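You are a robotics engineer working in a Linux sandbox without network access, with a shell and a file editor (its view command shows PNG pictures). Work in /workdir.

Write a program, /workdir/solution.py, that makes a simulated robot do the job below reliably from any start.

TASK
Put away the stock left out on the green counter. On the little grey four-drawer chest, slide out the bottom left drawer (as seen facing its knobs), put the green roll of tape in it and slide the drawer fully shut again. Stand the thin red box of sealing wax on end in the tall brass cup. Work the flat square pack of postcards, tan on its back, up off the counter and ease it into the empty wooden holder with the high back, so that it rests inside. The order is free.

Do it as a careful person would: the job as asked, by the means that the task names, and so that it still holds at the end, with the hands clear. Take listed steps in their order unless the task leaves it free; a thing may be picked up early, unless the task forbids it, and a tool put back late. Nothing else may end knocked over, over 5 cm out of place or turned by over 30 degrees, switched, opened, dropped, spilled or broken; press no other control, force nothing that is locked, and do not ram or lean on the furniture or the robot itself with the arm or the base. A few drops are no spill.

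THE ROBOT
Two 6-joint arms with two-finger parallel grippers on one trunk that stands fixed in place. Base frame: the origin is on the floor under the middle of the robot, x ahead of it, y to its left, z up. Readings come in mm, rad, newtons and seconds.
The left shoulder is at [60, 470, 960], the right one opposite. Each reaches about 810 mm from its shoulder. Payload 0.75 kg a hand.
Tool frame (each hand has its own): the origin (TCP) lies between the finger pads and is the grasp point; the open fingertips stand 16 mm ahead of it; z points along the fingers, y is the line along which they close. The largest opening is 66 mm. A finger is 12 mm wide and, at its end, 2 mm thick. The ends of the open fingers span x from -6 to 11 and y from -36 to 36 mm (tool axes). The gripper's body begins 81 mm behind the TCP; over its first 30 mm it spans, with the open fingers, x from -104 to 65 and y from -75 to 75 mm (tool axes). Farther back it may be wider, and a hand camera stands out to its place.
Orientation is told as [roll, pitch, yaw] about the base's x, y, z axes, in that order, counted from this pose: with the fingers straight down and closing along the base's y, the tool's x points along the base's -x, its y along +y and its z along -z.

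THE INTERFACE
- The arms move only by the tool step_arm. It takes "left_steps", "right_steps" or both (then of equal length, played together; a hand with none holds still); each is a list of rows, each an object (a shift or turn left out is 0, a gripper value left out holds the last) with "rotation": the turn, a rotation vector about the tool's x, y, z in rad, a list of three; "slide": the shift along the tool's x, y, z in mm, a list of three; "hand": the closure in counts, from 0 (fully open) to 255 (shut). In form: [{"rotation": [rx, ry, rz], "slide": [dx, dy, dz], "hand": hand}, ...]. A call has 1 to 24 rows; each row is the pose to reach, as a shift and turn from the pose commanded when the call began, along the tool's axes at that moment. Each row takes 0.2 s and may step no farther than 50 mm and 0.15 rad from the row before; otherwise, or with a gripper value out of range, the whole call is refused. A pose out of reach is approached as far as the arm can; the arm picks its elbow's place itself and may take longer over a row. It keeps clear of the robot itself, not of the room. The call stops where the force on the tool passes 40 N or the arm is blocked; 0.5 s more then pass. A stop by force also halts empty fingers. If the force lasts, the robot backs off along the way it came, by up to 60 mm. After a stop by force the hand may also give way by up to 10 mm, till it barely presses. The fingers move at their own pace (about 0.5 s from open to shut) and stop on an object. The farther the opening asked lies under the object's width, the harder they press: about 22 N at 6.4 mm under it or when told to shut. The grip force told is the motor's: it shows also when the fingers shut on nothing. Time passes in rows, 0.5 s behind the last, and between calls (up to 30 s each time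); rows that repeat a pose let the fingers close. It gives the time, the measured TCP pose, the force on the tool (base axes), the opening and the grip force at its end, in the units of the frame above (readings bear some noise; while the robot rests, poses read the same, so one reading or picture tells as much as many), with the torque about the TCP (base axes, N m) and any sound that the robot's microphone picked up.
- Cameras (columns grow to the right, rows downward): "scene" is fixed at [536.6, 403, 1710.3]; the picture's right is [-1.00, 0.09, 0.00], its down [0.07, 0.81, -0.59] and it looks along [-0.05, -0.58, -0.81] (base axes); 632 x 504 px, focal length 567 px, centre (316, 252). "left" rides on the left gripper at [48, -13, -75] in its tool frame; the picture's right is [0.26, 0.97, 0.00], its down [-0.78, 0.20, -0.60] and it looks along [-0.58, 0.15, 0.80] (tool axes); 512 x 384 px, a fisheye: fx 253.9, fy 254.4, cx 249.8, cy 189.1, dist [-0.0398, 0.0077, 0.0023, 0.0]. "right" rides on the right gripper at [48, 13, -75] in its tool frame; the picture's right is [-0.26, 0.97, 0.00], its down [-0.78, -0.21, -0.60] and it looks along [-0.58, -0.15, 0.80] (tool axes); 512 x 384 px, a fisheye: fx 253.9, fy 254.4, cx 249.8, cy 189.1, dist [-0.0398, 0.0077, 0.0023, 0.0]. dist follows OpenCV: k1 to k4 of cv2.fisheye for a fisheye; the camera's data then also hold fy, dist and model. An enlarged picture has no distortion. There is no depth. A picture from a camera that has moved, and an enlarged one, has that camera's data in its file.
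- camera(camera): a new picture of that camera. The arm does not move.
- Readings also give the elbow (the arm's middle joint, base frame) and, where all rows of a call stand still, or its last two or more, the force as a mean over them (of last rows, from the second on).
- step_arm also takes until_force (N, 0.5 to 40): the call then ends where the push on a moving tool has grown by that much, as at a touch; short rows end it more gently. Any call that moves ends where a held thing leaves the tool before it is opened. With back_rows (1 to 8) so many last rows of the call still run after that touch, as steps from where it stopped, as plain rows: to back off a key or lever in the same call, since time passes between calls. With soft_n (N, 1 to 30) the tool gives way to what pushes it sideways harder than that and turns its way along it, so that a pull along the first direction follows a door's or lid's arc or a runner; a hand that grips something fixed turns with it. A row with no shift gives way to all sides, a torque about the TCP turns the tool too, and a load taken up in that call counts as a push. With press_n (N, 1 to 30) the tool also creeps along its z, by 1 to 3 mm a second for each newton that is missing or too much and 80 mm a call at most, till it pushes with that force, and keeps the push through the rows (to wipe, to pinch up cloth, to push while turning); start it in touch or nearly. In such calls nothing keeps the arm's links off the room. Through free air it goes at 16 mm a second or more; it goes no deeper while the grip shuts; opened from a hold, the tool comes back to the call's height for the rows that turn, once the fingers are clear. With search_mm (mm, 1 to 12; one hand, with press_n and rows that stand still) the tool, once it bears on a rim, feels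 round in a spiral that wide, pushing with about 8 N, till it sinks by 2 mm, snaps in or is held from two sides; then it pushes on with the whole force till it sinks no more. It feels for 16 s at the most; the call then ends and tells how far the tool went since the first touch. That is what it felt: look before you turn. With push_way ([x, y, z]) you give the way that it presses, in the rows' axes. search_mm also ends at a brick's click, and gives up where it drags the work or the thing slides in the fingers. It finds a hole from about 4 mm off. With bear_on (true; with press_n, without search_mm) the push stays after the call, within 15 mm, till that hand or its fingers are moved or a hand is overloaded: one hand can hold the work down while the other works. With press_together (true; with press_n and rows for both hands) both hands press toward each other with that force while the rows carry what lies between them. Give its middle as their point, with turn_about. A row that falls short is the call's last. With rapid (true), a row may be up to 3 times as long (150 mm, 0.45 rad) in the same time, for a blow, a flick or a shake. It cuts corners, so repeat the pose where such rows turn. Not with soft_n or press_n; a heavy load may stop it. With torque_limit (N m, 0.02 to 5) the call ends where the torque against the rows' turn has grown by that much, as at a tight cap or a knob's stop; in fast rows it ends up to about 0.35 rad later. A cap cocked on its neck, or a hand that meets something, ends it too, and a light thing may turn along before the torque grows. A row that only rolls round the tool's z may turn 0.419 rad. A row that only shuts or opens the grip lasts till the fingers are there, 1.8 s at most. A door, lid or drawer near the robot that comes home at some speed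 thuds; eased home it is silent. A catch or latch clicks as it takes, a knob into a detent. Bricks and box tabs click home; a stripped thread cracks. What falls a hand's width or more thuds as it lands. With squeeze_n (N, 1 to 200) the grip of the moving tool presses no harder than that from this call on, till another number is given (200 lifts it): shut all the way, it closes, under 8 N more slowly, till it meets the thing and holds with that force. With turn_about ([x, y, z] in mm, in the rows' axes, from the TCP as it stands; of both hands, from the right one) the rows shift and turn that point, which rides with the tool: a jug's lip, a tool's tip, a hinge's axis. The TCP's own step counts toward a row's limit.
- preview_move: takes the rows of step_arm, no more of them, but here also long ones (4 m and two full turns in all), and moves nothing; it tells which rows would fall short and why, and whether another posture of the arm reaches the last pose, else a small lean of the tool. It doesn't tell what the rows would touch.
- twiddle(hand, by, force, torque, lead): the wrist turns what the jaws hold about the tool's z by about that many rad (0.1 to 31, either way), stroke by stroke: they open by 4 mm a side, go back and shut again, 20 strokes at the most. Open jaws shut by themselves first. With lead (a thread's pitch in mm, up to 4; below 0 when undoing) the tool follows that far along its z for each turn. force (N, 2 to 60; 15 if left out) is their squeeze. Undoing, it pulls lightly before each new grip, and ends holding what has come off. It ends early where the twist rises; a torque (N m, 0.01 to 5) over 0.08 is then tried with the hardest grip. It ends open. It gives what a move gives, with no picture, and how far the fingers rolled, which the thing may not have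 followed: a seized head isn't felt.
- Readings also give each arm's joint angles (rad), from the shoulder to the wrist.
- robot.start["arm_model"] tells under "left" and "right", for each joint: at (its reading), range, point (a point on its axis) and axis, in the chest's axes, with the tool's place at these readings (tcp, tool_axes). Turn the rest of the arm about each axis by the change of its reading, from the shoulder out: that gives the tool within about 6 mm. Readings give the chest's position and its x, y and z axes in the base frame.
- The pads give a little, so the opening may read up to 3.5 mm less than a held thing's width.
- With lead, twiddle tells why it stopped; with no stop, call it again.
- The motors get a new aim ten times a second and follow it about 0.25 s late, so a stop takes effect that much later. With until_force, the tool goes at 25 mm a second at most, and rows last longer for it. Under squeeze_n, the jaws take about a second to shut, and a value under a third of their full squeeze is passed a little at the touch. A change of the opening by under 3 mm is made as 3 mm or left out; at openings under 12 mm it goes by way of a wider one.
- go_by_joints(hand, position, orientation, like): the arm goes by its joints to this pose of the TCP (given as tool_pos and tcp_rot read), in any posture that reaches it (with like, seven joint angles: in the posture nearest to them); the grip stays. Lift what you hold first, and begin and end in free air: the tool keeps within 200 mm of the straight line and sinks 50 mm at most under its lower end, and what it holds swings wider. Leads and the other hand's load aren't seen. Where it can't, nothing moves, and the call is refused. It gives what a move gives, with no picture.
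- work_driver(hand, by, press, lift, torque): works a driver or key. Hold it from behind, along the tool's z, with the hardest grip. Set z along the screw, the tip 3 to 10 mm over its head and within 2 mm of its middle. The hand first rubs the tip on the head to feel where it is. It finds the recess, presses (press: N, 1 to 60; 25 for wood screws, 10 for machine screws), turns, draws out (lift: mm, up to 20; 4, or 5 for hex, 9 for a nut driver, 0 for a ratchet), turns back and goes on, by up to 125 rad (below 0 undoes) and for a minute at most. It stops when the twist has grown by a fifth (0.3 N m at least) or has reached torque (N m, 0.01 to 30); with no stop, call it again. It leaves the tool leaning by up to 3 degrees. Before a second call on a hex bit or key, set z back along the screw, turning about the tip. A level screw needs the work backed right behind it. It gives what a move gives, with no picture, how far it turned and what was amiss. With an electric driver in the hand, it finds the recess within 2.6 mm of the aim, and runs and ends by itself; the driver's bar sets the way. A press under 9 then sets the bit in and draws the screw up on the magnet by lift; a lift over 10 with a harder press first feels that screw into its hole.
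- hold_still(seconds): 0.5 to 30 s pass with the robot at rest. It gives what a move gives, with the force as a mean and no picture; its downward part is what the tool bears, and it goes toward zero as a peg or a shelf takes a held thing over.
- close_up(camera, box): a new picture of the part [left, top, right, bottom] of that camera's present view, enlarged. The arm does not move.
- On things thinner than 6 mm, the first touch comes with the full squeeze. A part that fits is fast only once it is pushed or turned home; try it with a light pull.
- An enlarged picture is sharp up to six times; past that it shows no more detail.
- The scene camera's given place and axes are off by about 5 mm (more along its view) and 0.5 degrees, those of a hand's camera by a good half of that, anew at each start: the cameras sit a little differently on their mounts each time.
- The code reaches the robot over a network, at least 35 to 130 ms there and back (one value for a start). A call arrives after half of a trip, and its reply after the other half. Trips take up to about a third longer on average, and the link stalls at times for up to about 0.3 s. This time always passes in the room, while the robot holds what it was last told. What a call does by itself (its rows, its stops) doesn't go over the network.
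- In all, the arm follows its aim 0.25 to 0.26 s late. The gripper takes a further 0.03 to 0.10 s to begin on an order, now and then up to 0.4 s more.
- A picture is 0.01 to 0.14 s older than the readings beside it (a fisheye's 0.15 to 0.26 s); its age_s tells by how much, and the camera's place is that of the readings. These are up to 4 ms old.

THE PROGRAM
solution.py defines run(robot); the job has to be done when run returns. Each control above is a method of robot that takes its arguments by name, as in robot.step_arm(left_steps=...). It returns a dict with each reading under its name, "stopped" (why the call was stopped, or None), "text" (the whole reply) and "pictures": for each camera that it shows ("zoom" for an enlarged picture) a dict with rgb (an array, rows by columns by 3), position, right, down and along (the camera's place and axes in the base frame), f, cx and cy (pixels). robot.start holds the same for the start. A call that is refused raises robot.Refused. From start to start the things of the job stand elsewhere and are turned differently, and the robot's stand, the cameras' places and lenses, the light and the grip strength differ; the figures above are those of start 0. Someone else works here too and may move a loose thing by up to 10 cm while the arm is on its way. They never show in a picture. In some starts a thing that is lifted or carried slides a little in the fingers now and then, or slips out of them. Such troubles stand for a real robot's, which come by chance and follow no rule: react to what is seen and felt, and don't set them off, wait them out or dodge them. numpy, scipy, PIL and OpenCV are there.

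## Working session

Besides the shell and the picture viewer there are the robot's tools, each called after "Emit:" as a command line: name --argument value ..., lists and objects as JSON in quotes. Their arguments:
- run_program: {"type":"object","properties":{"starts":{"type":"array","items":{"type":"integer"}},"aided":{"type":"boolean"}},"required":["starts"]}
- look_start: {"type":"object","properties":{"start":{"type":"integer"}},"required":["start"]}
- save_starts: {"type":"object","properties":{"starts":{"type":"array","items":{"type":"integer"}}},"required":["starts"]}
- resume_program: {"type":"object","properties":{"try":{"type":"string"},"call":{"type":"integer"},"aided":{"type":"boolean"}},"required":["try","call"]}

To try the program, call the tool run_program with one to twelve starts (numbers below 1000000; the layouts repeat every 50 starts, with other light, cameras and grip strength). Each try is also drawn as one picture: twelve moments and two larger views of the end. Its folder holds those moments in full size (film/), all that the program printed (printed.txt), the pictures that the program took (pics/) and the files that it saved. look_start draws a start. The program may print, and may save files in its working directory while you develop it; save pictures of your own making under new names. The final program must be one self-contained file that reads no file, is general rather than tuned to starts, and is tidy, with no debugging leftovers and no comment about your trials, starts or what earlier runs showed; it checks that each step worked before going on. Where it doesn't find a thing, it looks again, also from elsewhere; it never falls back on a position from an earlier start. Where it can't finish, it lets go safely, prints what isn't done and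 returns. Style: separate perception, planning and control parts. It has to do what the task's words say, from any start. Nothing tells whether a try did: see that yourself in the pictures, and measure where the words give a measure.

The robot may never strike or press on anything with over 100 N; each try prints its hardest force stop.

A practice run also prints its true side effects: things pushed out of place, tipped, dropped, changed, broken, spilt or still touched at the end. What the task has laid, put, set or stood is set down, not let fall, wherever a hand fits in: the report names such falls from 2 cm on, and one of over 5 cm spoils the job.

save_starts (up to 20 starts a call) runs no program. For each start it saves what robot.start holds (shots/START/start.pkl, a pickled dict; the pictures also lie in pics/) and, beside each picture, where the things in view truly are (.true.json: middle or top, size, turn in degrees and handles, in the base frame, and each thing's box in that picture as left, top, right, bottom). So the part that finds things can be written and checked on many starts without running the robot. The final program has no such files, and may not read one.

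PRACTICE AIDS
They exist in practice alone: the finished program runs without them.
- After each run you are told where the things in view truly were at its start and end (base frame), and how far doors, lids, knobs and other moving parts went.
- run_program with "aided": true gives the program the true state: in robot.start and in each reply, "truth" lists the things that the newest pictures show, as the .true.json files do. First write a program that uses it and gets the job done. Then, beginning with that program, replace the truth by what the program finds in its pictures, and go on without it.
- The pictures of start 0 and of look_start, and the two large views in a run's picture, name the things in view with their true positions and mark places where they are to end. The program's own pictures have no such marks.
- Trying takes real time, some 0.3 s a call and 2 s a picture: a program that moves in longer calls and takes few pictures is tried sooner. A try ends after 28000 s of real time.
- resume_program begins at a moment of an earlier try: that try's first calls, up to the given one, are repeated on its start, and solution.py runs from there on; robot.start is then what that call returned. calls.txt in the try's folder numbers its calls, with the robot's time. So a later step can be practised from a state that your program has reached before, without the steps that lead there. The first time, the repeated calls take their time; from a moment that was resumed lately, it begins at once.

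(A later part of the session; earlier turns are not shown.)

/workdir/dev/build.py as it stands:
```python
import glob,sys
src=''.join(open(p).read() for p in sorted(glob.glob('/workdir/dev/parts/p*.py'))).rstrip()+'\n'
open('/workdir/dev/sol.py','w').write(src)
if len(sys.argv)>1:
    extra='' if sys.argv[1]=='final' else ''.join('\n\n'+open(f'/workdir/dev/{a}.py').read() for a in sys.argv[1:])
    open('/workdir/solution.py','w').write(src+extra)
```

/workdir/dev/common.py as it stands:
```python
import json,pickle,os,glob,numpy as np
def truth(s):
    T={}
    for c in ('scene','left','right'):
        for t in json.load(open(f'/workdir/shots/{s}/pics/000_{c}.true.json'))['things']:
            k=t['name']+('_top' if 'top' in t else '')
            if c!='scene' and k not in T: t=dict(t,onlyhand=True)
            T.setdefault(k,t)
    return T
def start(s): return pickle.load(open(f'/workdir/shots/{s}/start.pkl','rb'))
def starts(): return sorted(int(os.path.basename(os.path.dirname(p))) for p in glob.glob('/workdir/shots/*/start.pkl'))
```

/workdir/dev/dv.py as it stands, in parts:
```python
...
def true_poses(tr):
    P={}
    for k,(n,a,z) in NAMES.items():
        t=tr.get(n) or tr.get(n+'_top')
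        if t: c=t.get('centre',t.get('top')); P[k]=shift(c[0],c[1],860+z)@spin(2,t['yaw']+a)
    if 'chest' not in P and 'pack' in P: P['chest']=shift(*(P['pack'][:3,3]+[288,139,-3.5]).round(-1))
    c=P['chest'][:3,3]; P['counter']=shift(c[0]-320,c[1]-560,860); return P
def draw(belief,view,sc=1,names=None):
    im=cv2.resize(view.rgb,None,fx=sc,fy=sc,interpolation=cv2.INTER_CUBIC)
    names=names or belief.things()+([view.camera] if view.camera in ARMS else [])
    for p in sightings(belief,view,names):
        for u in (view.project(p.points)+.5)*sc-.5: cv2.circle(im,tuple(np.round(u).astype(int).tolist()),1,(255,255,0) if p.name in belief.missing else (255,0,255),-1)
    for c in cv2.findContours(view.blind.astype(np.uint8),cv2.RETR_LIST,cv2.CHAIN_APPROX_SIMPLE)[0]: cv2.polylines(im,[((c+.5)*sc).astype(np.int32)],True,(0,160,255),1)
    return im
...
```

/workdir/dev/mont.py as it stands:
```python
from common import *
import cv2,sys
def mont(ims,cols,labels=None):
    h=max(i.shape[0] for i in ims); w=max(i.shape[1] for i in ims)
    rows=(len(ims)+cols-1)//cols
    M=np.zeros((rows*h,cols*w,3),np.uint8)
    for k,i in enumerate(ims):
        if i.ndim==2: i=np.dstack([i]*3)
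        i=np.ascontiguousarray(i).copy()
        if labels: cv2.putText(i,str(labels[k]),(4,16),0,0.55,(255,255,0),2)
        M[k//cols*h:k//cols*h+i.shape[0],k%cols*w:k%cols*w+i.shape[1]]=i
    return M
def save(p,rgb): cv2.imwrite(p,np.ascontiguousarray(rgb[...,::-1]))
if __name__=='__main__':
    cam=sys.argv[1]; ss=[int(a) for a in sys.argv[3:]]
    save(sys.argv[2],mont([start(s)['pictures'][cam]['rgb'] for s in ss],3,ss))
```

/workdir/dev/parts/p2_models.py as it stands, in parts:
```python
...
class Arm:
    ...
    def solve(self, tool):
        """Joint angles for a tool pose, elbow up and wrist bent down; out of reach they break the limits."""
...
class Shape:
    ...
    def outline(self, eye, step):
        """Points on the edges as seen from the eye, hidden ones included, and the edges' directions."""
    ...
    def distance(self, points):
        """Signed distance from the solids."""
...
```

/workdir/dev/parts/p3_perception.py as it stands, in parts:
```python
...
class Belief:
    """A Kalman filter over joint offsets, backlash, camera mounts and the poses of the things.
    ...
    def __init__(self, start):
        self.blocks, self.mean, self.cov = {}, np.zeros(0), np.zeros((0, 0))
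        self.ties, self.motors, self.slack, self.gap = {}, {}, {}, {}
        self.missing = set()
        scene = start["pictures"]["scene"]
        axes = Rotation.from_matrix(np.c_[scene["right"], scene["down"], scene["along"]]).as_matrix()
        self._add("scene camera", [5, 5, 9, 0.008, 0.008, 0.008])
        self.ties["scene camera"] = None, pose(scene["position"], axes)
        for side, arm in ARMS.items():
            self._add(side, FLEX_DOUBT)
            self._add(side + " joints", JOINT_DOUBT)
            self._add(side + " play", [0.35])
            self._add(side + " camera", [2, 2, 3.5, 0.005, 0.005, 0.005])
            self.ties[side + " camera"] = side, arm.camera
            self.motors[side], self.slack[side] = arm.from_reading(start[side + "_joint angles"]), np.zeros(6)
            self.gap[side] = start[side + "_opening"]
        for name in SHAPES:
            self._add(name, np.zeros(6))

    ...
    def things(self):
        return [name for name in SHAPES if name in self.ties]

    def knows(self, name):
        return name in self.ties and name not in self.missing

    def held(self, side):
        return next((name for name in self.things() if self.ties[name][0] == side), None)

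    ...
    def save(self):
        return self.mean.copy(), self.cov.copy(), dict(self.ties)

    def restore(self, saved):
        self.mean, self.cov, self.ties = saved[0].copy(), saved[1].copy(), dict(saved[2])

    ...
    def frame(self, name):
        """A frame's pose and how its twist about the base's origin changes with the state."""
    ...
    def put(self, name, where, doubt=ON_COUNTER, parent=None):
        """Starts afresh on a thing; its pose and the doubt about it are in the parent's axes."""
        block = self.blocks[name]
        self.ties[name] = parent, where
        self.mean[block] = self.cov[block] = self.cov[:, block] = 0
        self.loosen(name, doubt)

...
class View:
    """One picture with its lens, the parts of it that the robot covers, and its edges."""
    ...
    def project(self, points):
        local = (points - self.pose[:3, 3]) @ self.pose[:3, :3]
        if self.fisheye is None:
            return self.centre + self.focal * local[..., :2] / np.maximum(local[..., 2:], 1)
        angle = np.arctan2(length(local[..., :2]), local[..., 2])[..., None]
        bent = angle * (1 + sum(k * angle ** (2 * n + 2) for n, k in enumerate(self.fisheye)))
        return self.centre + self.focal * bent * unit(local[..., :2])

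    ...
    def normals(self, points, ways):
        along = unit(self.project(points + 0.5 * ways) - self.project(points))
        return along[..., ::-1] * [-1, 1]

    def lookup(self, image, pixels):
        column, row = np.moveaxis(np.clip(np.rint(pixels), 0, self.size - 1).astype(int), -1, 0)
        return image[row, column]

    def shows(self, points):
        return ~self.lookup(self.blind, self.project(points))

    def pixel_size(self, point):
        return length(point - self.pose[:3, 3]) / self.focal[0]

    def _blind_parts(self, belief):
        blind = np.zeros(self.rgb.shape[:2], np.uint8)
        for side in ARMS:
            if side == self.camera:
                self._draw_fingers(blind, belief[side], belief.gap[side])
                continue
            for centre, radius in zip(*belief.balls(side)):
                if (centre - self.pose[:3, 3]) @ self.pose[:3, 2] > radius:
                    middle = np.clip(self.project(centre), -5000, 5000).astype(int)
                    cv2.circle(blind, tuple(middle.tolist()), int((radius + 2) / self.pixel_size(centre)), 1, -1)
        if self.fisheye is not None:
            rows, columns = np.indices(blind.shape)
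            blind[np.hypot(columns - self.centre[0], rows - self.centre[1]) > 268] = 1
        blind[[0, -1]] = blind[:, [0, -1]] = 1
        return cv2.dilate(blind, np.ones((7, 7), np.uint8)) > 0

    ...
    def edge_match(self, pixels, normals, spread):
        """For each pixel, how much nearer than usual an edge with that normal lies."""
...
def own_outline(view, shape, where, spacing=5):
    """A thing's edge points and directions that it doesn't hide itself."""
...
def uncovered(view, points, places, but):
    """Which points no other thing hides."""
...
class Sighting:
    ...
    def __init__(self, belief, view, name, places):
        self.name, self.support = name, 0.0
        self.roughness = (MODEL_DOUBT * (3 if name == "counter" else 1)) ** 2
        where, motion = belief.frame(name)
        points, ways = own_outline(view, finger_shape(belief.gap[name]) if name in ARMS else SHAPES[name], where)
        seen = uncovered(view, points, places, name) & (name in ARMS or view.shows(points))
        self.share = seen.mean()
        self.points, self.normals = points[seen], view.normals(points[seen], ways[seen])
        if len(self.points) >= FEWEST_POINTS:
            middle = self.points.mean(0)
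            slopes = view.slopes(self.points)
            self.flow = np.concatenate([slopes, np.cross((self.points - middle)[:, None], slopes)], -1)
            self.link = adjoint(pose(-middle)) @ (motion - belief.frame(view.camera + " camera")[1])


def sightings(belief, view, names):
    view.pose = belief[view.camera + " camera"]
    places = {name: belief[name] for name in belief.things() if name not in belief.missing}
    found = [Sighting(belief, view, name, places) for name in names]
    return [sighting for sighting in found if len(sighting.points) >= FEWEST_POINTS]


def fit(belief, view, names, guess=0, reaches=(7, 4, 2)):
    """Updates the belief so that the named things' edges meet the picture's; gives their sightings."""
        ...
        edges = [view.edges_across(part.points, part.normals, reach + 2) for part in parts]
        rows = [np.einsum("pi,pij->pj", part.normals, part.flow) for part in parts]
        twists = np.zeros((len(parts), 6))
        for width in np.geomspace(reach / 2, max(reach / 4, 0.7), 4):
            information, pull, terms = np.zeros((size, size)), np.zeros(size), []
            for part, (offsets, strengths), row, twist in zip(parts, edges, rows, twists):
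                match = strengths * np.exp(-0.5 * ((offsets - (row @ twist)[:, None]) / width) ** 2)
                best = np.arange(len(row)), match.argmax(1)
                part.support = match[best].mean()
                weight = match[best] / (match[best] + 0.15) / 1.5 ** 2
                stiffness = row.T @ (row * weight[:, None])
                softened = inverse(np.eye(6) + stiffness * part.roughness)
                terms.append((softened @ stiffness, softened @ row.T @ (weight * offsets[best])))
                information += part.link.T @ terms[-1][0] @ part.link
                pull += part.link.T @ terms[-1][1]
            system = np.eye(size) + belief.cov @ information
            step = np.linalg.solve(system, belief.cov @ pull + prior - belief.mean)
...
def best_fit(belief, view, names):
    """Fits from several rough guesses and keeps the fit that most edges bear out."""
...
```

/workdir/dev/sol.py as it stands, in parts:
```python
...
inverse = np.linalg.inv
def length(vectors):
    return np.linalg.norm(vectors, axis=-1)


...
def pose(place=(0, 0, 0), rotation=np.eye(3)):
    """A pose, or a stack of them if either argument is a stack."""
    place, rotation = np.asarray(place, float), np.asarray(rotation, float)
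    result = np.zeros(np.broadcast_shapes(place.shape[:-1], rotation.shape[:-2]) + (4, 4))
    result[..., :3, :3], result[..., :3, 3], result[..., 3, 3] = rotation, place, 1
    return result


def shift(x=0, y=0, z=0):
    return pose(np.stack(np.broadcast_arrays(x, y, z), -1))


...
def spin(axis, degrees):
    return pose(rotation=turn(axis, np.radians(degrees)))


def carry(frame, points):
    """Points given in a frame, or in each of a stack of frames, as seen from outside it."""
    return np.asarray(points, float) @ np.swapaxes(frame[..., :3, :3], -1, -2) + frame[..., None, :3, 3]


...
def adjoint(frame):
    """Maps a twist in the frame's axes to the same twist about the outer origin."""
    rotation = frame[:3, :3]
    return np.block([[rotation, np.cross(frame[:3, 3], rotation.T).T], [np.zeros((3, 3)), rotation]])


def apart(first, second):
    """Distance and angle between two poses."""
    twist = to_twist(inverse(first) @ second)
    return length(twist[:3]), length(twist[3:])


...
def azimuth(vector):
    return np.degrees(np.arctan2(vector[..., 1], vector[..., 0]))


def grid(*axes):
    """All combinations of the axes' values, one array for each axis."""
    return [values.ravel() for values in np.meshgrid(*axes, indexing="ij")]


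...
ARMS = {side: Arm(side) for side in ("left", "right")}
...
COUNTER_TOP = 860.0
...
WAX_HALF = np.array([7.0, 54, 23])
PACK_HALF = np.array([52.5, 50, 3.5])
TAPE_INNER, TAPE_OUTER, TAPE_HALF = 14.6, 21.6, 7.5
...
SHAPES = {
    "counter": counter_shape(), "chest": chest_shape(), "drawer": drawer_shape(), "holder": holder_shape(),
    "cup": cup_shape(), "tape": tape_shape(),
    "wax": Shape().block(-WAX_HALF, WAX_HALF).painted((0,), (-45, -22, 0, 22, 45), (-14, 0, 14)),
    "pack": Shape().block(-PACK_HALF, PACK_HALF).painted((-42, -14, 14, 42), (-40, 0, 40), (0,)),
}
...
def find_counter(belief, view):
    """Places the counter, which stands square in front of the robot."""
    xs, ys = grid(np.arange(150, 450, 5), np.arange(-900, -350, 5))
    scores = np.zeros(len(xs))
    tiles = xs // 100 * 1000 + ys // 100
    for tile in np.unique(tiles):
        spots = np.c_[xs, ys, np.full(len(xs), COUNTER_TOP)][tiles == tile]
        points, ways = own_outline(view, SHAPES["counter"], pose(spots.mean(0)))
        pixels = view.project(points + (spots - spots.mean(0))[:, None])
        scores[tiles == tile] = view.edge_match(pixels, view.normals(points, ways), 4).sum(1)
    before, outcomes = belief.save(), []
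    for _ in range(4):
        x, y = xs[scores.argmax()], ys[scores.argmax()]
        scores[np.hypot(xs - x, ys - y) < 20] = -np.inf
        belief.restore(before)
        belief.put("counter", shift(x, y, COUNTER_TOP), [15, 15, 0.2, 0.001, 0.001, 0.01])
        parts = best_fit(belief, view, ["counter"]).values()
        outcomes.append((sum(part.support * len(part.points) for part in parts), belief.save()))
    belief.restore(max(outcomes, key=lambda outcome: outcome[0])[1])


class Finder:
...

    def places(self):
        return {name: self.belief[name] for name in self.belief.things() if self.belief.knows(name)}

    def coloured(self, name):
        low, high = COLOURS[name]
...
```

View /tmp/a.png

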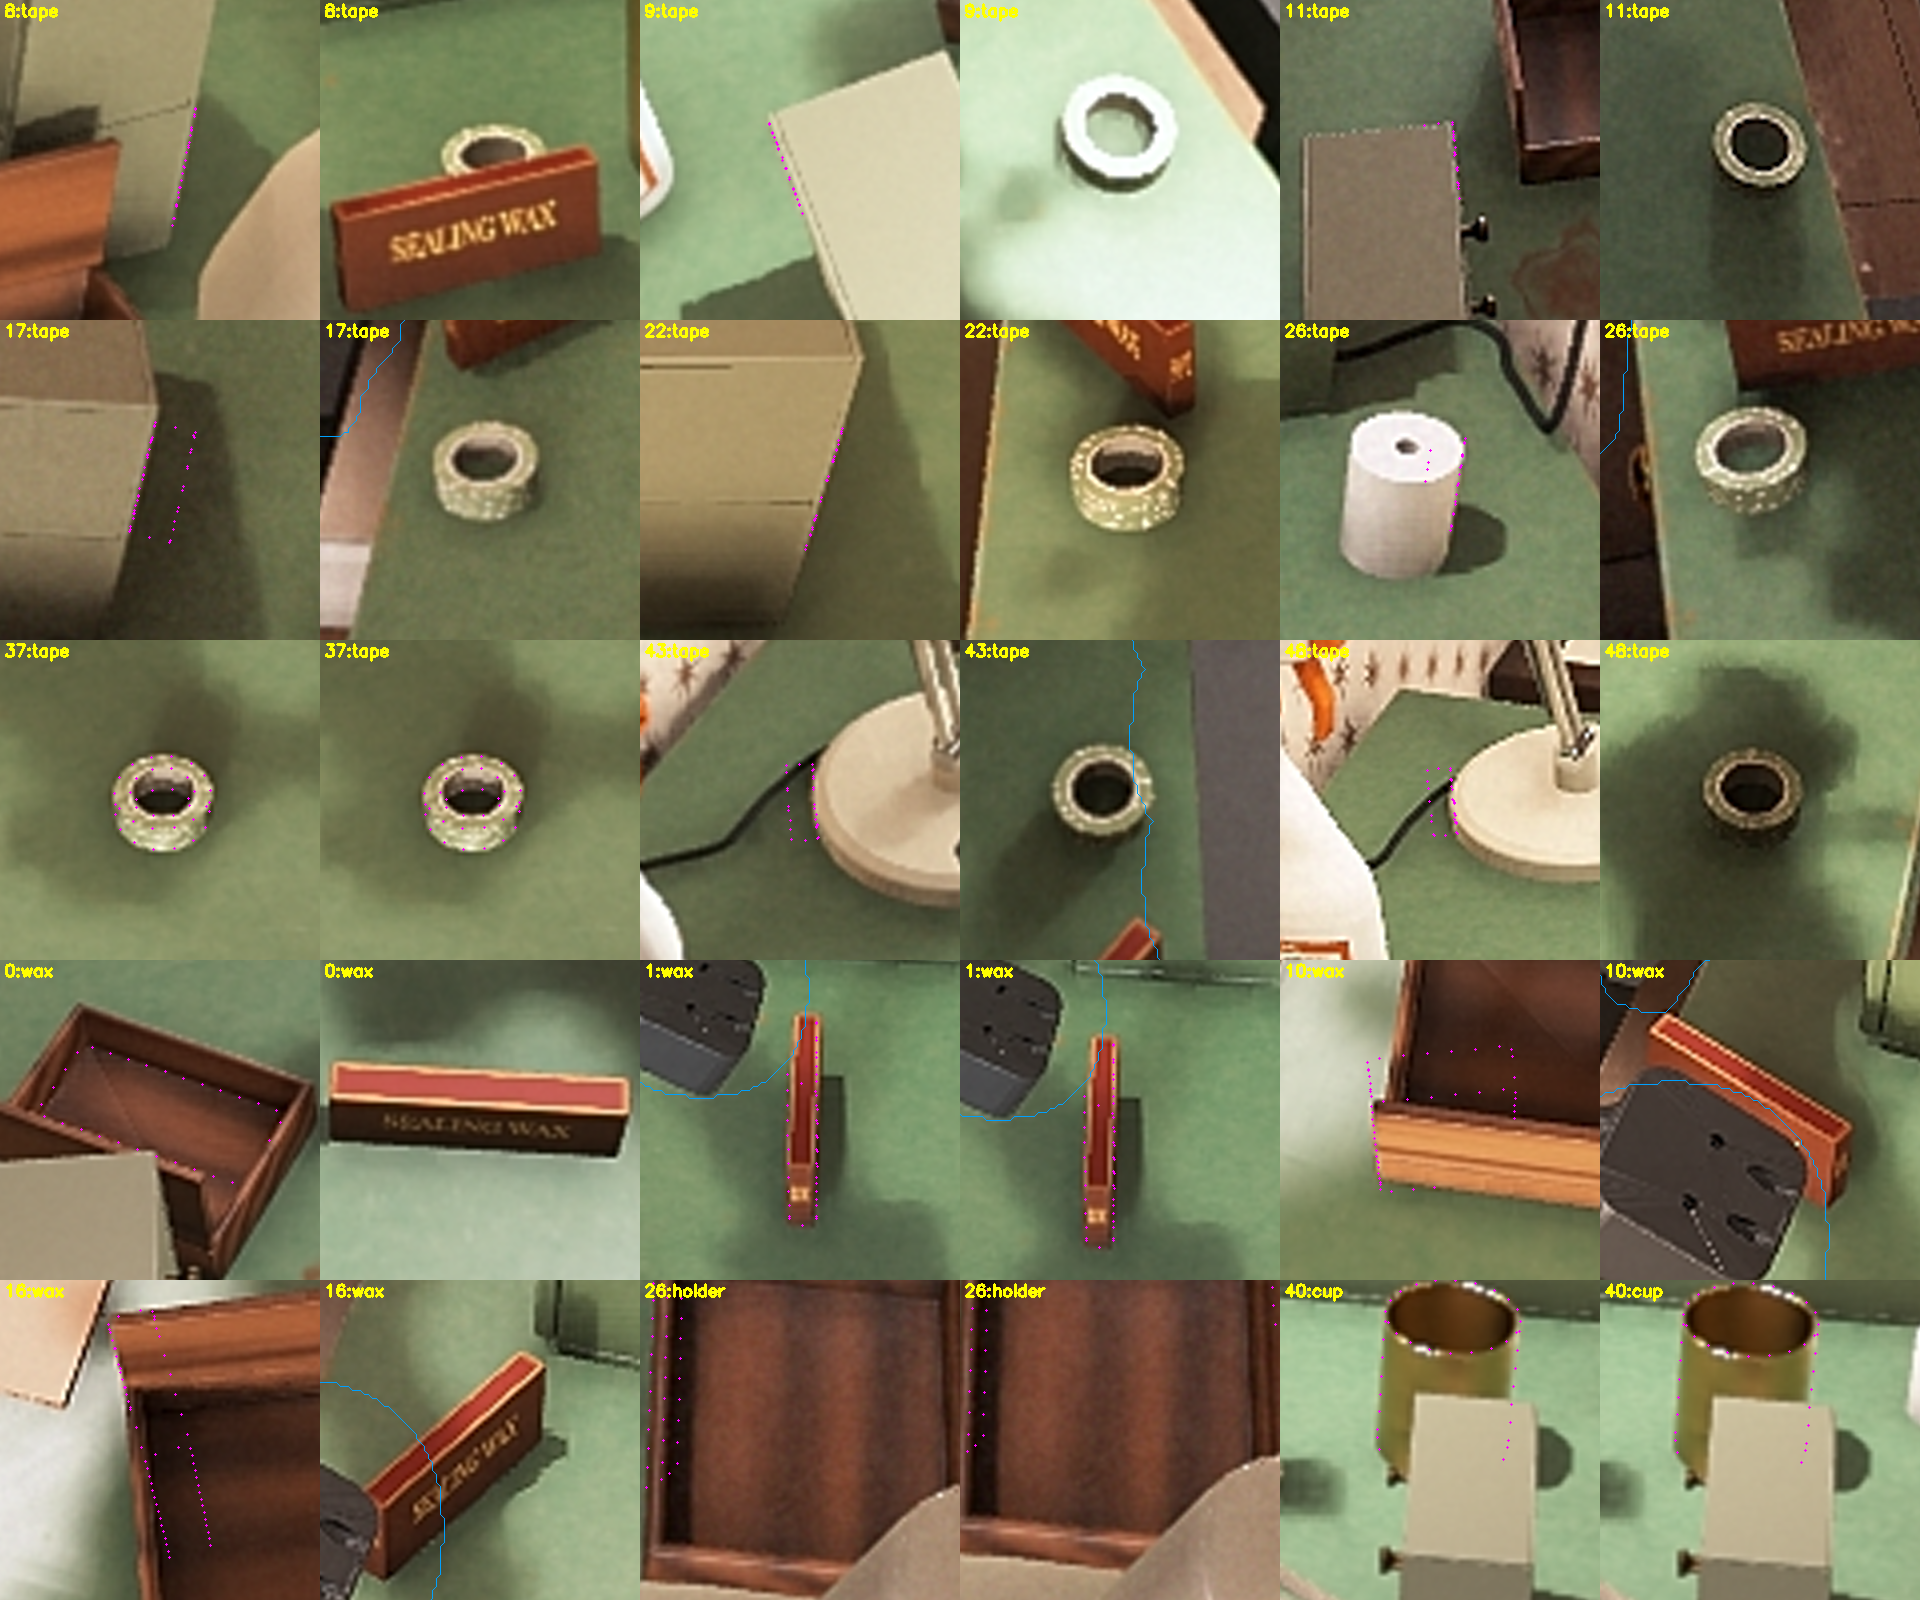

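```bash
cd /workdir/dev; python3 - <<'E'
p='parts/p3_perception.py'; s=open(p).read()
s=s.replace('''            self.link = adjoint(pose(-middle)) @ (motion - belief.frame(view.camera + " camera")[1])
''','''            self.link = adjoint(pose(-middle)) @ (motion - belief.frame(view.camera + " camera")[1])

    def rate(self, matches):
        """Sets the support from each point's match; edges must be borne out in both directions of the picture."""
        spread = self.normals.T @ self.normals + 2 * np.eye(2)
        borne = (self.normals.T * matches) @ self.normals + 2 * matches.mean() * np.eye(2)
        self.support = np.sqrt(matches.mean() * max(np.linalg.eigvals(np.linalg.solve(spread, borne)).real.min(), 0))
''')
s=s.replace("part.support = match[best].mean()","part.rate(match[best])")
s=s.replace('''    def _blind_parts(self, belief):''','''    def silhouette(self, shape, where):
        """A mask of the pixels that a thing covers."""
        mask = np.zeros(self.rgb.shape[:2], np.uint8)
        points = carry(where, shape.outline(np.zeros(3), 12)[0])
        points = points[(points - self.pose[:3, 3]) @ self.pose[:3, 2] > 0]
        if len(points) > 2:
            cv2.fillConvexPoly(mask, cv2.convexHull(np.clip(self.project(points), -5000, 5000).astype(np.int32)), 1)
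        return mask > 0

    def _blind_parts(self, belief):''')
s=s.replace('''    def held(self, side):''','''    def places(self):
        return {name: self[name] for name in self.things() if name not in self.missing}

    def held(self, side):''')
s=s.replace('''    places = {name: belief[name] for name in belief.things() if name not in belief.missing}
''','''    places = belief.places()
''')
s=s.replace('''        return self.mean.copy(), self.cov.copy(), dict(self.ties)''','''        return self.mean.copy(), self.cov.copy(), dict(self.ties), set(self.missing)''')
s=s.replace('''        self.mean, self.cov, self.ties = saved[0].copy(), saved[1].copy(), dict(saved[2])''','''        self.mean, self.cov, self.ties, self.missing = (part.copy() for part in saved)''')
s=s.replace('''        self.ties[name] = parent, where
''','''        self.ties[name] = parent, where
        self.missing.discard(name)
''')
open(p,'w').write(s)
E
cat > parts/p4_search.py <<'E'
# ======================================================================================================
# Perception: finding things anywhere on the counter
# ======================================================================================================

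# Lowest and highest brightness, redness and blueness, counted from the counter's own.
COLOURS = {
    "chest": ((-1.1, 0.12, -0.2), (0.5, 0.5, 0.08)),
    "holder": ((-2.2, 0.5, -0.52), (0.15, 1.4, 0.08)),
    "cup": ((-1.8, 0.05, -1.2), (0.1, 1.45, -0.27)),
    "pack": ((-0.5, 0.05, -0.35), (1.2, 1.15, 0.3)),
    "wax": ((-1.8, 0.7, -0.8), (0.3, 2.4, -0.15)),
    "tape": ((-1.2, 0.04, -0.3), (1.0, 0.55, 0.28)),
}
# The ways a thing can rest on the counter, the usual one first, each with the turns that tell apart.
POSTURES = {
    "chest": [(np.eye(4), range(-20, 21, 5))],
    "holder": [(np.eye(4), range(0, 360, 6))],
    "cup": [(np.eye(4), [0])],
    "pack": [(shift(z=PACK_HALF[2]), range(0, 180, 6))],
    "wax": [(shift(z=WAX_HALF[2]), range(0, 180, 6)), (shift(z=WAX_HALF[0]) @ spin(1, 90), range(0, 180, 6)),
            (shift(z=WAX_HALF[1]) @ spin(0, 90), range(0, 180, 15))],
    "tape": [(shift(z=TAPE_HALF), [0]), (shift(z=TAPE_OUTER) @ spin(0, 90), range(0, 180, 15))],
}
EVEN_SUPPORT = 0.33
ENOUGH_EVIDENCE = 0.12


def find_counter(belief, view):
    """Places the counter, which stands square in front of the robot."""
    xs, ys = grid(np.arange(150, 450, 5), np.arange(-900, -350, 5))
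    scores = np.zeros(len(xs))
    tiles = xs // 50 * 1000 + ys // 50
    for tile in np.unique(tiles):
        spots = np.c_[xs, ys, np.full(len(xs), COUNTER_TOP)][tiles == tile]
        points, ways = own_outline(view, SHAPES["counter"], pose(spots.mean(0)))
        pixels = view.project(points + (spots - spots.mean(0))[:, None])
        match = view.edge_match(pixels, view.normals(points, ways), 4)
        lengthwise = np.abs(ways[:, 1]) > 0.5
        shown = ~view.lookup(view.blind, pixels[:, lengthwise])
        scores[tiles == tile] = match[:, lengthwise].sum(1) / (shown.sum(1) + 20) + match[:, ~lengthwise].sum(1) / 80
    belief.put("counter", shift(xs[scores.argmax()], ys[scores.argmax()], COUNTER_TOP), [15, 15, 0.2, 0.001, 0.001, 0.01])


def relative_tones(belief, view):
    """The picture's tones less those of the bare counter in it, or None if hardly any of that shows."""
    top = carry(belief["counter"], np.stack(grid(np.arange(10, 400, 15), np.arange(100, 940, 15), [0.5]), -1))
    top = top[view.shows(top)]
    bare = top[uncovered(view, top, belief.places(), None)]
    tones = cv2.blur(view.tones, (3, 3))
    return tones - np.median(view.lookup(tones, view.project(bare)), axis=0) if len(bare) > 15 else None


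class Search:
    """Weighs and seeks things in pictures taken at one time, by their colours and their edges."""

    def __init__(self, belief, views):
        self.belief, self.views = belief, views
        self.tones = {view: relative_tones(belief, view) for view in views}

    def coloured(self, view, name):
        low, high = COLOURS[name]
        return ((self.tones[view] > low) & (self.tones[view] < high)).all(-1)

    def evidence(self, name):
        """Fits a thing to the pictures; above zero they speak for its pose, below zero against it."""
        total = 0.0
        for view in self.views:
            sighting = fit(self.belief, view, [name], reaches=(5, 2)).get(name)
            if sighting is None:
                continue
            merit = sighting.support
            if self.tones[view] is not None and name in COLOURS:
                points = carry(self.belief[name], SHAPES[name].paint)
                points = points[view.shows(points) & uncovered(view, points, self.belief.places(), name)]
                if len(points) > 2:
                    merit *= min(1, 0.3 + view.lookup(self.coloured(view, name), view.project(points)).mean())
            total += sighting.share * min(1, len(sighting.points) / 25) * (merit - EVEN_SUPPORT)
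        return total

    def weigh(self, name, where=None):
        """The evidence for a thing's believed pose, or for another one; the belief stays as it is."""
        before = self.belief.save()
        if where is not None:
            self.belief.put(name, where)
        outcome = self.evidence(name), self.belief[name]
        self.belief.restore(before)
        return outcome

    def seek(self, name, tumbled):
        """The best evidence for any resting pose of a thing, and that pose."""
        poses = [where for view in self.views if self.tones[view] is not None
                 for posture in POSTURES[name][:None if tumbled else 1]
                 for where in self._candidates(view, name, *posture)]
        return max((self.weigh(name, where) for where in poses), key=lambda outcome: outcome[0], default=(0.0, None))

    def _candidates(self, view, name, posture, yaws, count=3):
        view.pose = self.belief[view.camera + " camera"]
        spots = carry(self.belief["counter"], np.stack(grid(np.arange(0, 520, 4), np.arange(60, 940, 4), [0]), -1))
        hidden = view.blind.copy()
        others = {other: where for other, where in self.belief.places().items() if other != name}
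        for other, where in others.items():
            if other != "counter":
                hidden |= view.silhouette(SHAPES[other], where)
        coloured = self.coloured(view, name) & ~hidden
        probes = posture[:3, 3] + np.array([[-18, 0, 0], [0, 0, 0], [18, 0, 0]]) if name == "tape" else \
            carry(posture, SHAPES[name].paint.mean(0, keepdims=True))
        spots = spots[view.lookup(coloured, view.project(spots[:, None] + probes)).any(1)]
        for other, where in others.items():
            spots = spots[SHAPES[other].distance(carry(inverse(where), spots + 15 * Z)) > 6]
        found = [entry for yaw in yaws
                 for entry in self._score(view, SHAPES[name], spin(2, yaw) @ posture, spots, coloured, hidden)]
        chosen = []
        for _, where in sorted(found, key=lambda entry: -entry[0]):
            if len(chosen) < count and all(max(np.array(apart(where, other)) / (15, 0.3)) > 1 for other in chosen):
                chosen.append(where)
        return chosen

    @staticmethod
    def _score(view, shape, posture, spots, coloured, hidden):
        """The best spot for a posture, and its score, in each part of the counter that has the thing's colour."""
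        pixels = view.project(spots[:, None] + carry(posture, shape.paint))
        share = view.lookup(coloured, pixels).mean(1) / np.maximum(1 - view.lookup(hidden, pixels).mean(1), 0.4)
        spots, share = spots[share > 0.65], share[share > 0.65]
        tiles = spots[:, 0] // 80 * 1000 + spots[:, 1] // 80
        for tile in np.unique(tiles):
            group = spots[tiles == tile]
            middle = group.mean(0)
            points, ways = own_outline(view, shape, pose(middle) @ posture, spacing=7)
            match = view.edge_match(view.project(points + (group - middle)[:, None]), view.normals(points, ways),
                                    3.5 / view.pixel_size(middle))
            scores = match.mean(1) + 0.2 * share[tiles == tile]
            yield scores.max(), pose(group[scores.argmax()]) @ posture


class Eyes:
    """Takes pictures and keeps the belief in line with them."""

    def __init__(self, robot, belief):
        self.robot, self.belief = robot, belief
        self.tumbled, self.stowed = set(), set()

    def first_look(self):
        """Finds the counter and the things in the start's pictures and calibrates the hand cameras on the fingers."""
        belief, pictures = self.belief, self.robot.start["pictures"]
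        for side in ARMS:
            best_fit(belief, View(side, pictures[side], belief), [side])
        scene = View("scene", pictures["scene"], belief)
        find_counter(belief, scene)
        self.take_in([scene], COLOURS)
        self.take_in([scene] + [View(side, pictures[side], belief) for side in ARMS], COLOURS)

    def look(self, *cameras, watch=(), closely=None):
        """Looks with the cameras, the scene camera enlarged on a point if one is given; see take_in."""
        return self.take_in([self.view(camera, closely) for camera in cameras], watch)

    def view(self, camera, closely=None):
        if camera != "scene" or closely is None:
            return View(camera, self.robot.camera(camera=camera)["pictures"][camera], self.belief)
        whole = View(camera, self.robot.start["pictures"][camera], self.belief)
        half = np.minimum(np.array([175, 140]) / whole.pixel_size(closely), whole.size / 2)
        middle = np.clip(whole.project(closely), half, whole.size - half)
        reply = self.robot.close_up(camera=camera, box=[int(edge) for edge in np.r_[middle - half, middle + half]])
        return View(camera, reply["pictures"]["zoom"], self.belief)

    def track(self, views):
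        """Fits all known things to each picture, leaving out those that it doesn't bear out; gives their names."""
        belief, doubtful = self.belief, set()
        for view in views:
            before = belief.save()
            parts = best_fit(belief, view, list(belief.places()))
            weak = {name for name, part in parts.items() if part.support < EVEN_SUPPORT}
            if weak:
                belief.restore(before)
                best_fit(belief, view, [name for name in parts if name not in weak])
            doubtful |= weak
        return doubtful

    def take_in(self, views, watch=()):
        """Updates the belief. Watched, doubtful and missing things are sought anew; gives the evidence for each."""
        belief, before = self.belief, self.belief.save()
        doubtful = self.track(views)
        search, evidence, changes = Search(belief, views), {}, {}
        for name in COLOURS:
            loose = name not in self.stowed and belief.ties.get(name, (None,))[0] is None
            if not loose or belief.knows(name) and name not in doubtful and name not in watch:
                continue
            evidence[name] = search.weigh(name)[0] if belief.knows(name) else 0.0
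            better, where = search.seek(name, name in self.tumbled)
            if better > max(ENOUGH_EVIDENCE, 1.15 * evidence[name] + 0.04):
                evidence[name], changes[name] = better, where
                belief.put(name, where)
            elif evidence[name] < -0.06:
                changes[name] = None
                belief.missing.add(name)
        if changes:
            belief.restore(before)
            for name, where in changes.items():
                if where is None:
                    belief.missing.add(name)
                else:
                    belief.put(name, where)
            self.track(views)
        return evidence


E
python3 build.py; cat > /tmp/t5.py <<'E'
from dv import *
import types
SYM={'wax':180,'pack':90,'holder':360,'chest':360,'counter':360}
def err(k,A,B):
    d=A[:3,3]-B[:3,3]; a=(azimuth(A[:3,1])-azimuth(B[:3,1])); m=SYM.get(k); a=(a+m/2)%m-m/2 if m else 0
    return length(d),a
ss=[int(a) for a in sys.argv[1:]] or starts()
for s in ss:
    t0=time.time(); st=start(s); b=Belief(st); P=true_poses(truth(s)); E=Eyes(types.SimpleNamespace(start=st),b); ev=[]
    ti=E.take_in; E.take_in=lambda *a: ev.append(ti(*a))
    E.first_look()
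    bad=[]
    for k in ['counter']+list(COLOURS):
        if not b.knows(k): bad.append(k+' MISSING')
        elif k in P:
            e=err(k,b[k],P[k])
            if e[0]>14 or abs(e[1])>4: bad.append(f'{k} WRONG {e[0]:.0f} {e[1]:.0f}')
    print(s,f'{time.time()-t0:.1f}s',*[f'{k[0]}{v:.2f}' for k,v in ev[-1].items()],bad or '')
E
./py /tmp/t5.py $(seq 0 29) > /tmp/o1 & ./py /tmp/t5.py $(seq 30 45) $(seq 47 59) > /tmp/o2; wait; cat /tmp/o1 /tmp/o2
```

```text
0 9.2s c0.84 h0.38 c0.44 p1.54 w0.65 t0.92 
1 10.2s c0.65 h0.48 c0.43 p1.31 w0.96 t1.19 ['counter WRONG 36 -0']
2 10.8s c0.78 h0.45 c0.64 p1.56 w1.18 t0.84 
3 11.0s c0.89 h0.66 c0.40 p1.69 w0.72 t0.94 
4 11.9s c0.70 h0.61 c0.62 p1.34 w1.15 t1.09 
5 11.6s c0.58 h0.00 c0.51 p1.42 w1.12 t0.97 ['counter WRONG 28 -0', 'holder MISSING']
6 11.3s c0.79 h0.33 c0.47 p1.39 w1.40 t0.43 ['counter WRONG 32 0']
7 9.7s c0.93 h0.00 c0.73 p1.48 w0.65 t0.82 ['holder MISSING']
8 9.8s c0.95 h0.65 c0.65 p1.32 w0.65 t0.56 
9 10.0s c0.48 h0.47 c0.32 p1.34 w0.73 t1.01 
10 11.2s c0.91 h0.99 c0.39 p1.31 w0.79 t1.05 
11 14.8s c0.81 h0.62 c0.51 p1.65 w0.82 t1.08 ['counter WRONG 37 0']
12 11.2s c0.72 h0.65 c0.55 p1.58 w0.66 t0.98 
13 9.1s c0.64 h0.52 c0.52 p1.38 w0.57 t0.84 
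14 9.3s c0.68 h0.45 c0.36 p1.28 w0.73 t0.95 
15 10.3s c0.87 h0.72 c0.51 p1.54 w1.46 t1.00 ['counter WRONG 46 -0']
16 9.6s c0.74 h1.00 c0.40 p1.55 w0.63 t1.04 ['counter WRONG 18 0']
17 8.7s c0.58 h0.00 c0.27 p0.79 w0.69 t0.51 ['holder MISSING']
18 8.8s c0.76 h0.53 c0.45 p1.12 w0.45 t0.99 
19 8.9s c0.85 h0.73 c0.27 p1.24 w0.73 t0.98 ['counter WRONG 27 0']
20 8.2s c0.64 h0.66 c0.43 p1.62 w1.08 t1.02 
21 9.1s c0.78 h0.61 c0.33 p1.40 w1.08 t1.14 
22 9.3s c0.82 h0.00 c0.29 p1.49 w1.16 t0.62 ['holder MISSING']
23 8.6s c0.65 h0.55 c0.25 p1.48 w0.91 t0.73 
24 10.0s c0.66 h0.91 c0.68 p1.77 w1.28 t1.35 
25 9.8s c0.67 h0.34 c0.60 p1.02 w0.69 t0.77 
26 8.5s c0.82 h0.52 c0.36 p1.59 w0.98 t1.07 
27 8.4s c0.74 h0.47 c0.58 p1.16 w0.76 t0.95 
28 8.9s c0.72 h0.45 c0.54 p1.17 w0.59 t1.03 
29 9.6s c0.71 h0.72 c0.64 p1.22 w1.17 t1.16 
30 10.1s c0.74 h0.85 c0.60 p1.31 w1.00 t0.76 
31 10.0s c0.64 h0.63 c0.48 p1.68 w0.89 t1.05 ['counter WRONG 19 0']
32 11.5s c0.74 h0.72 c0.56 p1.70 w0.82 t1.33 
33 9.8s c0.75 h0.64 c0.33 p1.30 w0.65 t0.88 
34 11.0s c0.94 h0.59 c0.53 p1.49 w0.64 t1.05 
35 8.9s c0.57 h0.53 c0.34 p1.36 w0.65 t0.81 
36 9.8s c0.74 h0.45 c0.56 p1.61 w0.92 t0.56 
37 8.6s c0.72 h0.52 c0.54 p1.58 w0.80 t0.65 
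38 11.0s c0.81 h0.46 c0.58 p1.35 w0.94 t0.67 
39 11.6s c0.60 h0.78 c0.48 p1.33 w0.69 t1.09 
40 10.8s c0.51 h0.32 c0.46 p1.24 w1.13 t0.37 
41 14.4s c0.64 h0.58 c0.46 p1.33 w0.82 t1.11 ['counter WRONG 47 0', 'holder WRONG 15 -0', 'pack WRONG 15 -0', 'wax WRONG 15 -0']
42 10.7s c0.89 h0.41 c0.40 p1.12 w0.95 t0.97 
43 9.5s c0.68 h0.14 c0.35 p1.52 w0.45 t0.57 ['holder WRONG 9 179']
44 9.7s c0.85 h0.22 c0.38 p1.23 w0.81 t0.85 
45 9.8s c0.80 h0.74 c0.41 p1.41 w0.82 t0.95 
47 6.5s c0.62 h0.00 c0.44 p1.06 w0.70 t0.72 ['holder MISSING']
48 8.0s c0.84 h0.60 c0.46 p1.23 w0.74 t0.84 
49 9.2s c0.86 h0.36 c0.36 p1.48 w1.05 t1.13 
50 9.4s c0.93 h0.45 c0.53 p1.37 w0.65 t1.05 
51 8.6s c0.79 h0.54 c0.26 p1.20 w1.04 t1.07 ['counter WRONG 19 0']
52 8.7s c0.79 h0.63 c0.41 p1.42 w0.89 t0.95 
53 10.5s c0.86 h0.50 c0.63 p1.55 w0.91 t0.82 
54 9.3s c0.74 h0.72 c0.63 p0.85 w1.25 t0.91 
55 10.7s c0.55 h0.71 c0.42 p1.18 w1.19 t1.06 
56 9.1s c0.79 h0.40 c0.33 p1.42 w1.11 t0.35 
57 8.6s c0.83 h0.31 c0.82 p1.52 w0.74 t0.57 ['counter WRONG 24 0']
58 8.0s c0.78 h0.55 c0.20 p1.20 w0.50 t0.57 ['cup WRONG 15 0']
59 8.6s c0.73 h0.81 c0.59 p1.41 w0.99 t0.62 
```

```bash
cd /workdir/dev; python3 - <<'E'
p='parts/p4_search.py'; s=open(p).read()
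a=s.index("def find_counter"); b=s.index("def relative_tones")
s=s[:a]+'''def find_counter(belief, views, xs, ys):
    """Places the counter, which stands square in front of the robot, at the best of these spots for its corner."""
    spots = np.stack(grid(xs, ys, [COUNTER_TOP]), -1)
    scores, tiles = np.zeros(len(spots)), spots[:, 0] // 50 * 1000 + spots[:, 1] // 50
    for view, tile in itertools.product(views, np.unique(tiles)):
        group = spots[tiles == tile]
        points, ways = own_outline(view, SHAPES["counter"], pose(group.mean(0)))
        pixels = view.project(points + (group - group.mean(0))[:, None])
        match = view.edge_match(pixels, view.normals(points, ways), 3)
        lengthwise = np.abs(ways[:, 1]) > 0.5
        shown = ~view.lookup(view.blind, pixels[:, lengthwise])
        scores[tiles == tile] += match[:, lengthwise].sum(1) / (shown.sum(1) + 20) + match[:, ~lengthwise].sum(1) / 50
    belief.put("counter", pose(spots[scores.argmax()]), [15, 15, 0.2, 0.001, 0.001, 0.01])


'''+s[b:]
s=s.replace('''        scene = View("scene", pictures["scene"], belief)
        find_counter(belief, scene)
        self.take_in([scene], COLOURS)
        self.take_in([scene] + [View(side, pictures[side], belief) for side in ARMS], COLOURS)
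''','''        views = [View(camera, pictures[camera], belief) for camera in ("scene", *ARMS)]
        untouched = belief.save()
        find_counter(belief, views[:1], np.arange(150, 450, 5), np.arange(-900, -350, 5))
        self.take_in(views[:1], COLOURS)
        self.track(views[1:])
        x, y = belief["counter"][:2, 3]
        find_counter(belief, views, [x], y + np.arange(-150, 150, 3))
        places = belief.places()
        belief.restore(untouched)
        for name, where in places.items():
            belief.put(name, where)
        self.take_in(views, COLOURS)
''')
open(p,'w').write(s)
E
python3 build.py; ./py /tmp/t5.py 1 5 6 11 15 16 19 > /tmp/o1 & ./py /tmp/t5.py 31 41 51 57 58 43 0 > /tmp/o2; wait; cat /tmp/o1 /tmp/o2
```

```text
1 9.8s c0.79 h0.49 c0.50 p1.38 w1.05 t1.17 
5 9.9s c0.68 h0.14 c0.59 p1.46 w1.14 t0.97 ['holder WRONG 4 6']
6 10.0s c0.66 h0.37 c0.36 p1.41 w1.22 t0.44 
11 14.4s c0.84 h0.43 c0.38 p1.60 w0.79 t1.11 ['counter WRONG 41 2']
15 10.2s c0.85 h0.60 c0.33 p1.57 w1.39 t1.04 
16 9.8s c0.66 h0.92 c0.37 p1.63 w0.63 t1.13 ['counter WRONG 21 -1']
19 10.5s c0.85 h0.68 c0.31 p1.09 w0.65 t1.03 
/workdir/dev/sol.py:674: RuntimeWarning: Mean of empty slice.
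  self.share = seen.mean()
numpy/_core/_methods.py:144: RuntimeWarning: invalid value encountered in scalar divide
  ret = ret.dtype.type(ret / rcount)
31 10.1s c0.76 h0.57 c0.43 p1.60 w0.98 t1.02 
41 11.0s c0.64 h0.56 c0.63 p1.46 w0.92 t1.12 ['counter WRONG 47 0']
51 9.0s c0.70 h0.50 c0.33 p1.28 w1.00 t1.07 
57 8.8s c0.77 h0.41 c0.79 p1.50 w0.63 t0.47 
58 9.0s c0.80 h0.52 c0.20 p1.18 w0.53 t0.58 
43 9.1s c0.67 h0.22 c0.27 p1.34 w0.48 t0.61 
0 9.2s c0.76 h0.37 c0.43 p1.49 w0.65 t0.97 
```

```bash
cd /workdir/dev; cat > /tmp/t7.py <<'E'
from dv import *
import types
ims=[]
for s in (11,16,41):
    st=start(s); b=Belief(st); P=true_poses(truth(s)); E=Eyes(types.SimpleNamespace(start=st),b); E.first_look()
    print(s,{k:(b[k][:3,3]-P[k][:3,3]).round() for k in P if k in b.ties})
    for c in ('scene','left','right'): ims.append(draw(b,View(c,st['pictures'][c],b)))
save('/tmp/a.png',mont(ims,3))
E
./py /tmp/t7.py
```

```text
/workdir/dev/sol.py:674: RuntimeWarning: Mean of empty slice.
  self.share = seen.mean()
numpy/_core/_methods.py:144: RuntimeWarning: invalid value encountered in scalar divide
  ret = ret.dtype.type(ret / rcount)
11 {'chest': array([6., 6., 1.]), 'holder': array([ 9.,  6., -0.]), 'pack': array([5., 3., 1.]), 'wax': array([1., 6., 1.]), 'tape': array([2., 2., 1.]), 'counter': array([-41.,   0.,   0.])}
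16 {'chest': array([ 1.,  1., -0.]), 'holder': array([0., 1., 1.]), 'pack': array([0., 1., 1.]), 'wax': array([0., 1., 1.]), 'cup': array([1., 1., 1.]), 'tape': array([2., 3., 1.]), 'counter': array([-19.,   8.,   0.])}
41 {'chest': array([ 0.,  6., -0.]), 'holder': array([-1.,  5., -0.]), 'pack': array([-2.,  7.,  1.]), 'wax': array([-0., 10.,  1.]), 'cup': array([1., 8., 1.]), 'tape': array([-2.,  7.,  1.]), 'counter': array([-43.,  19.,   0.])}
```

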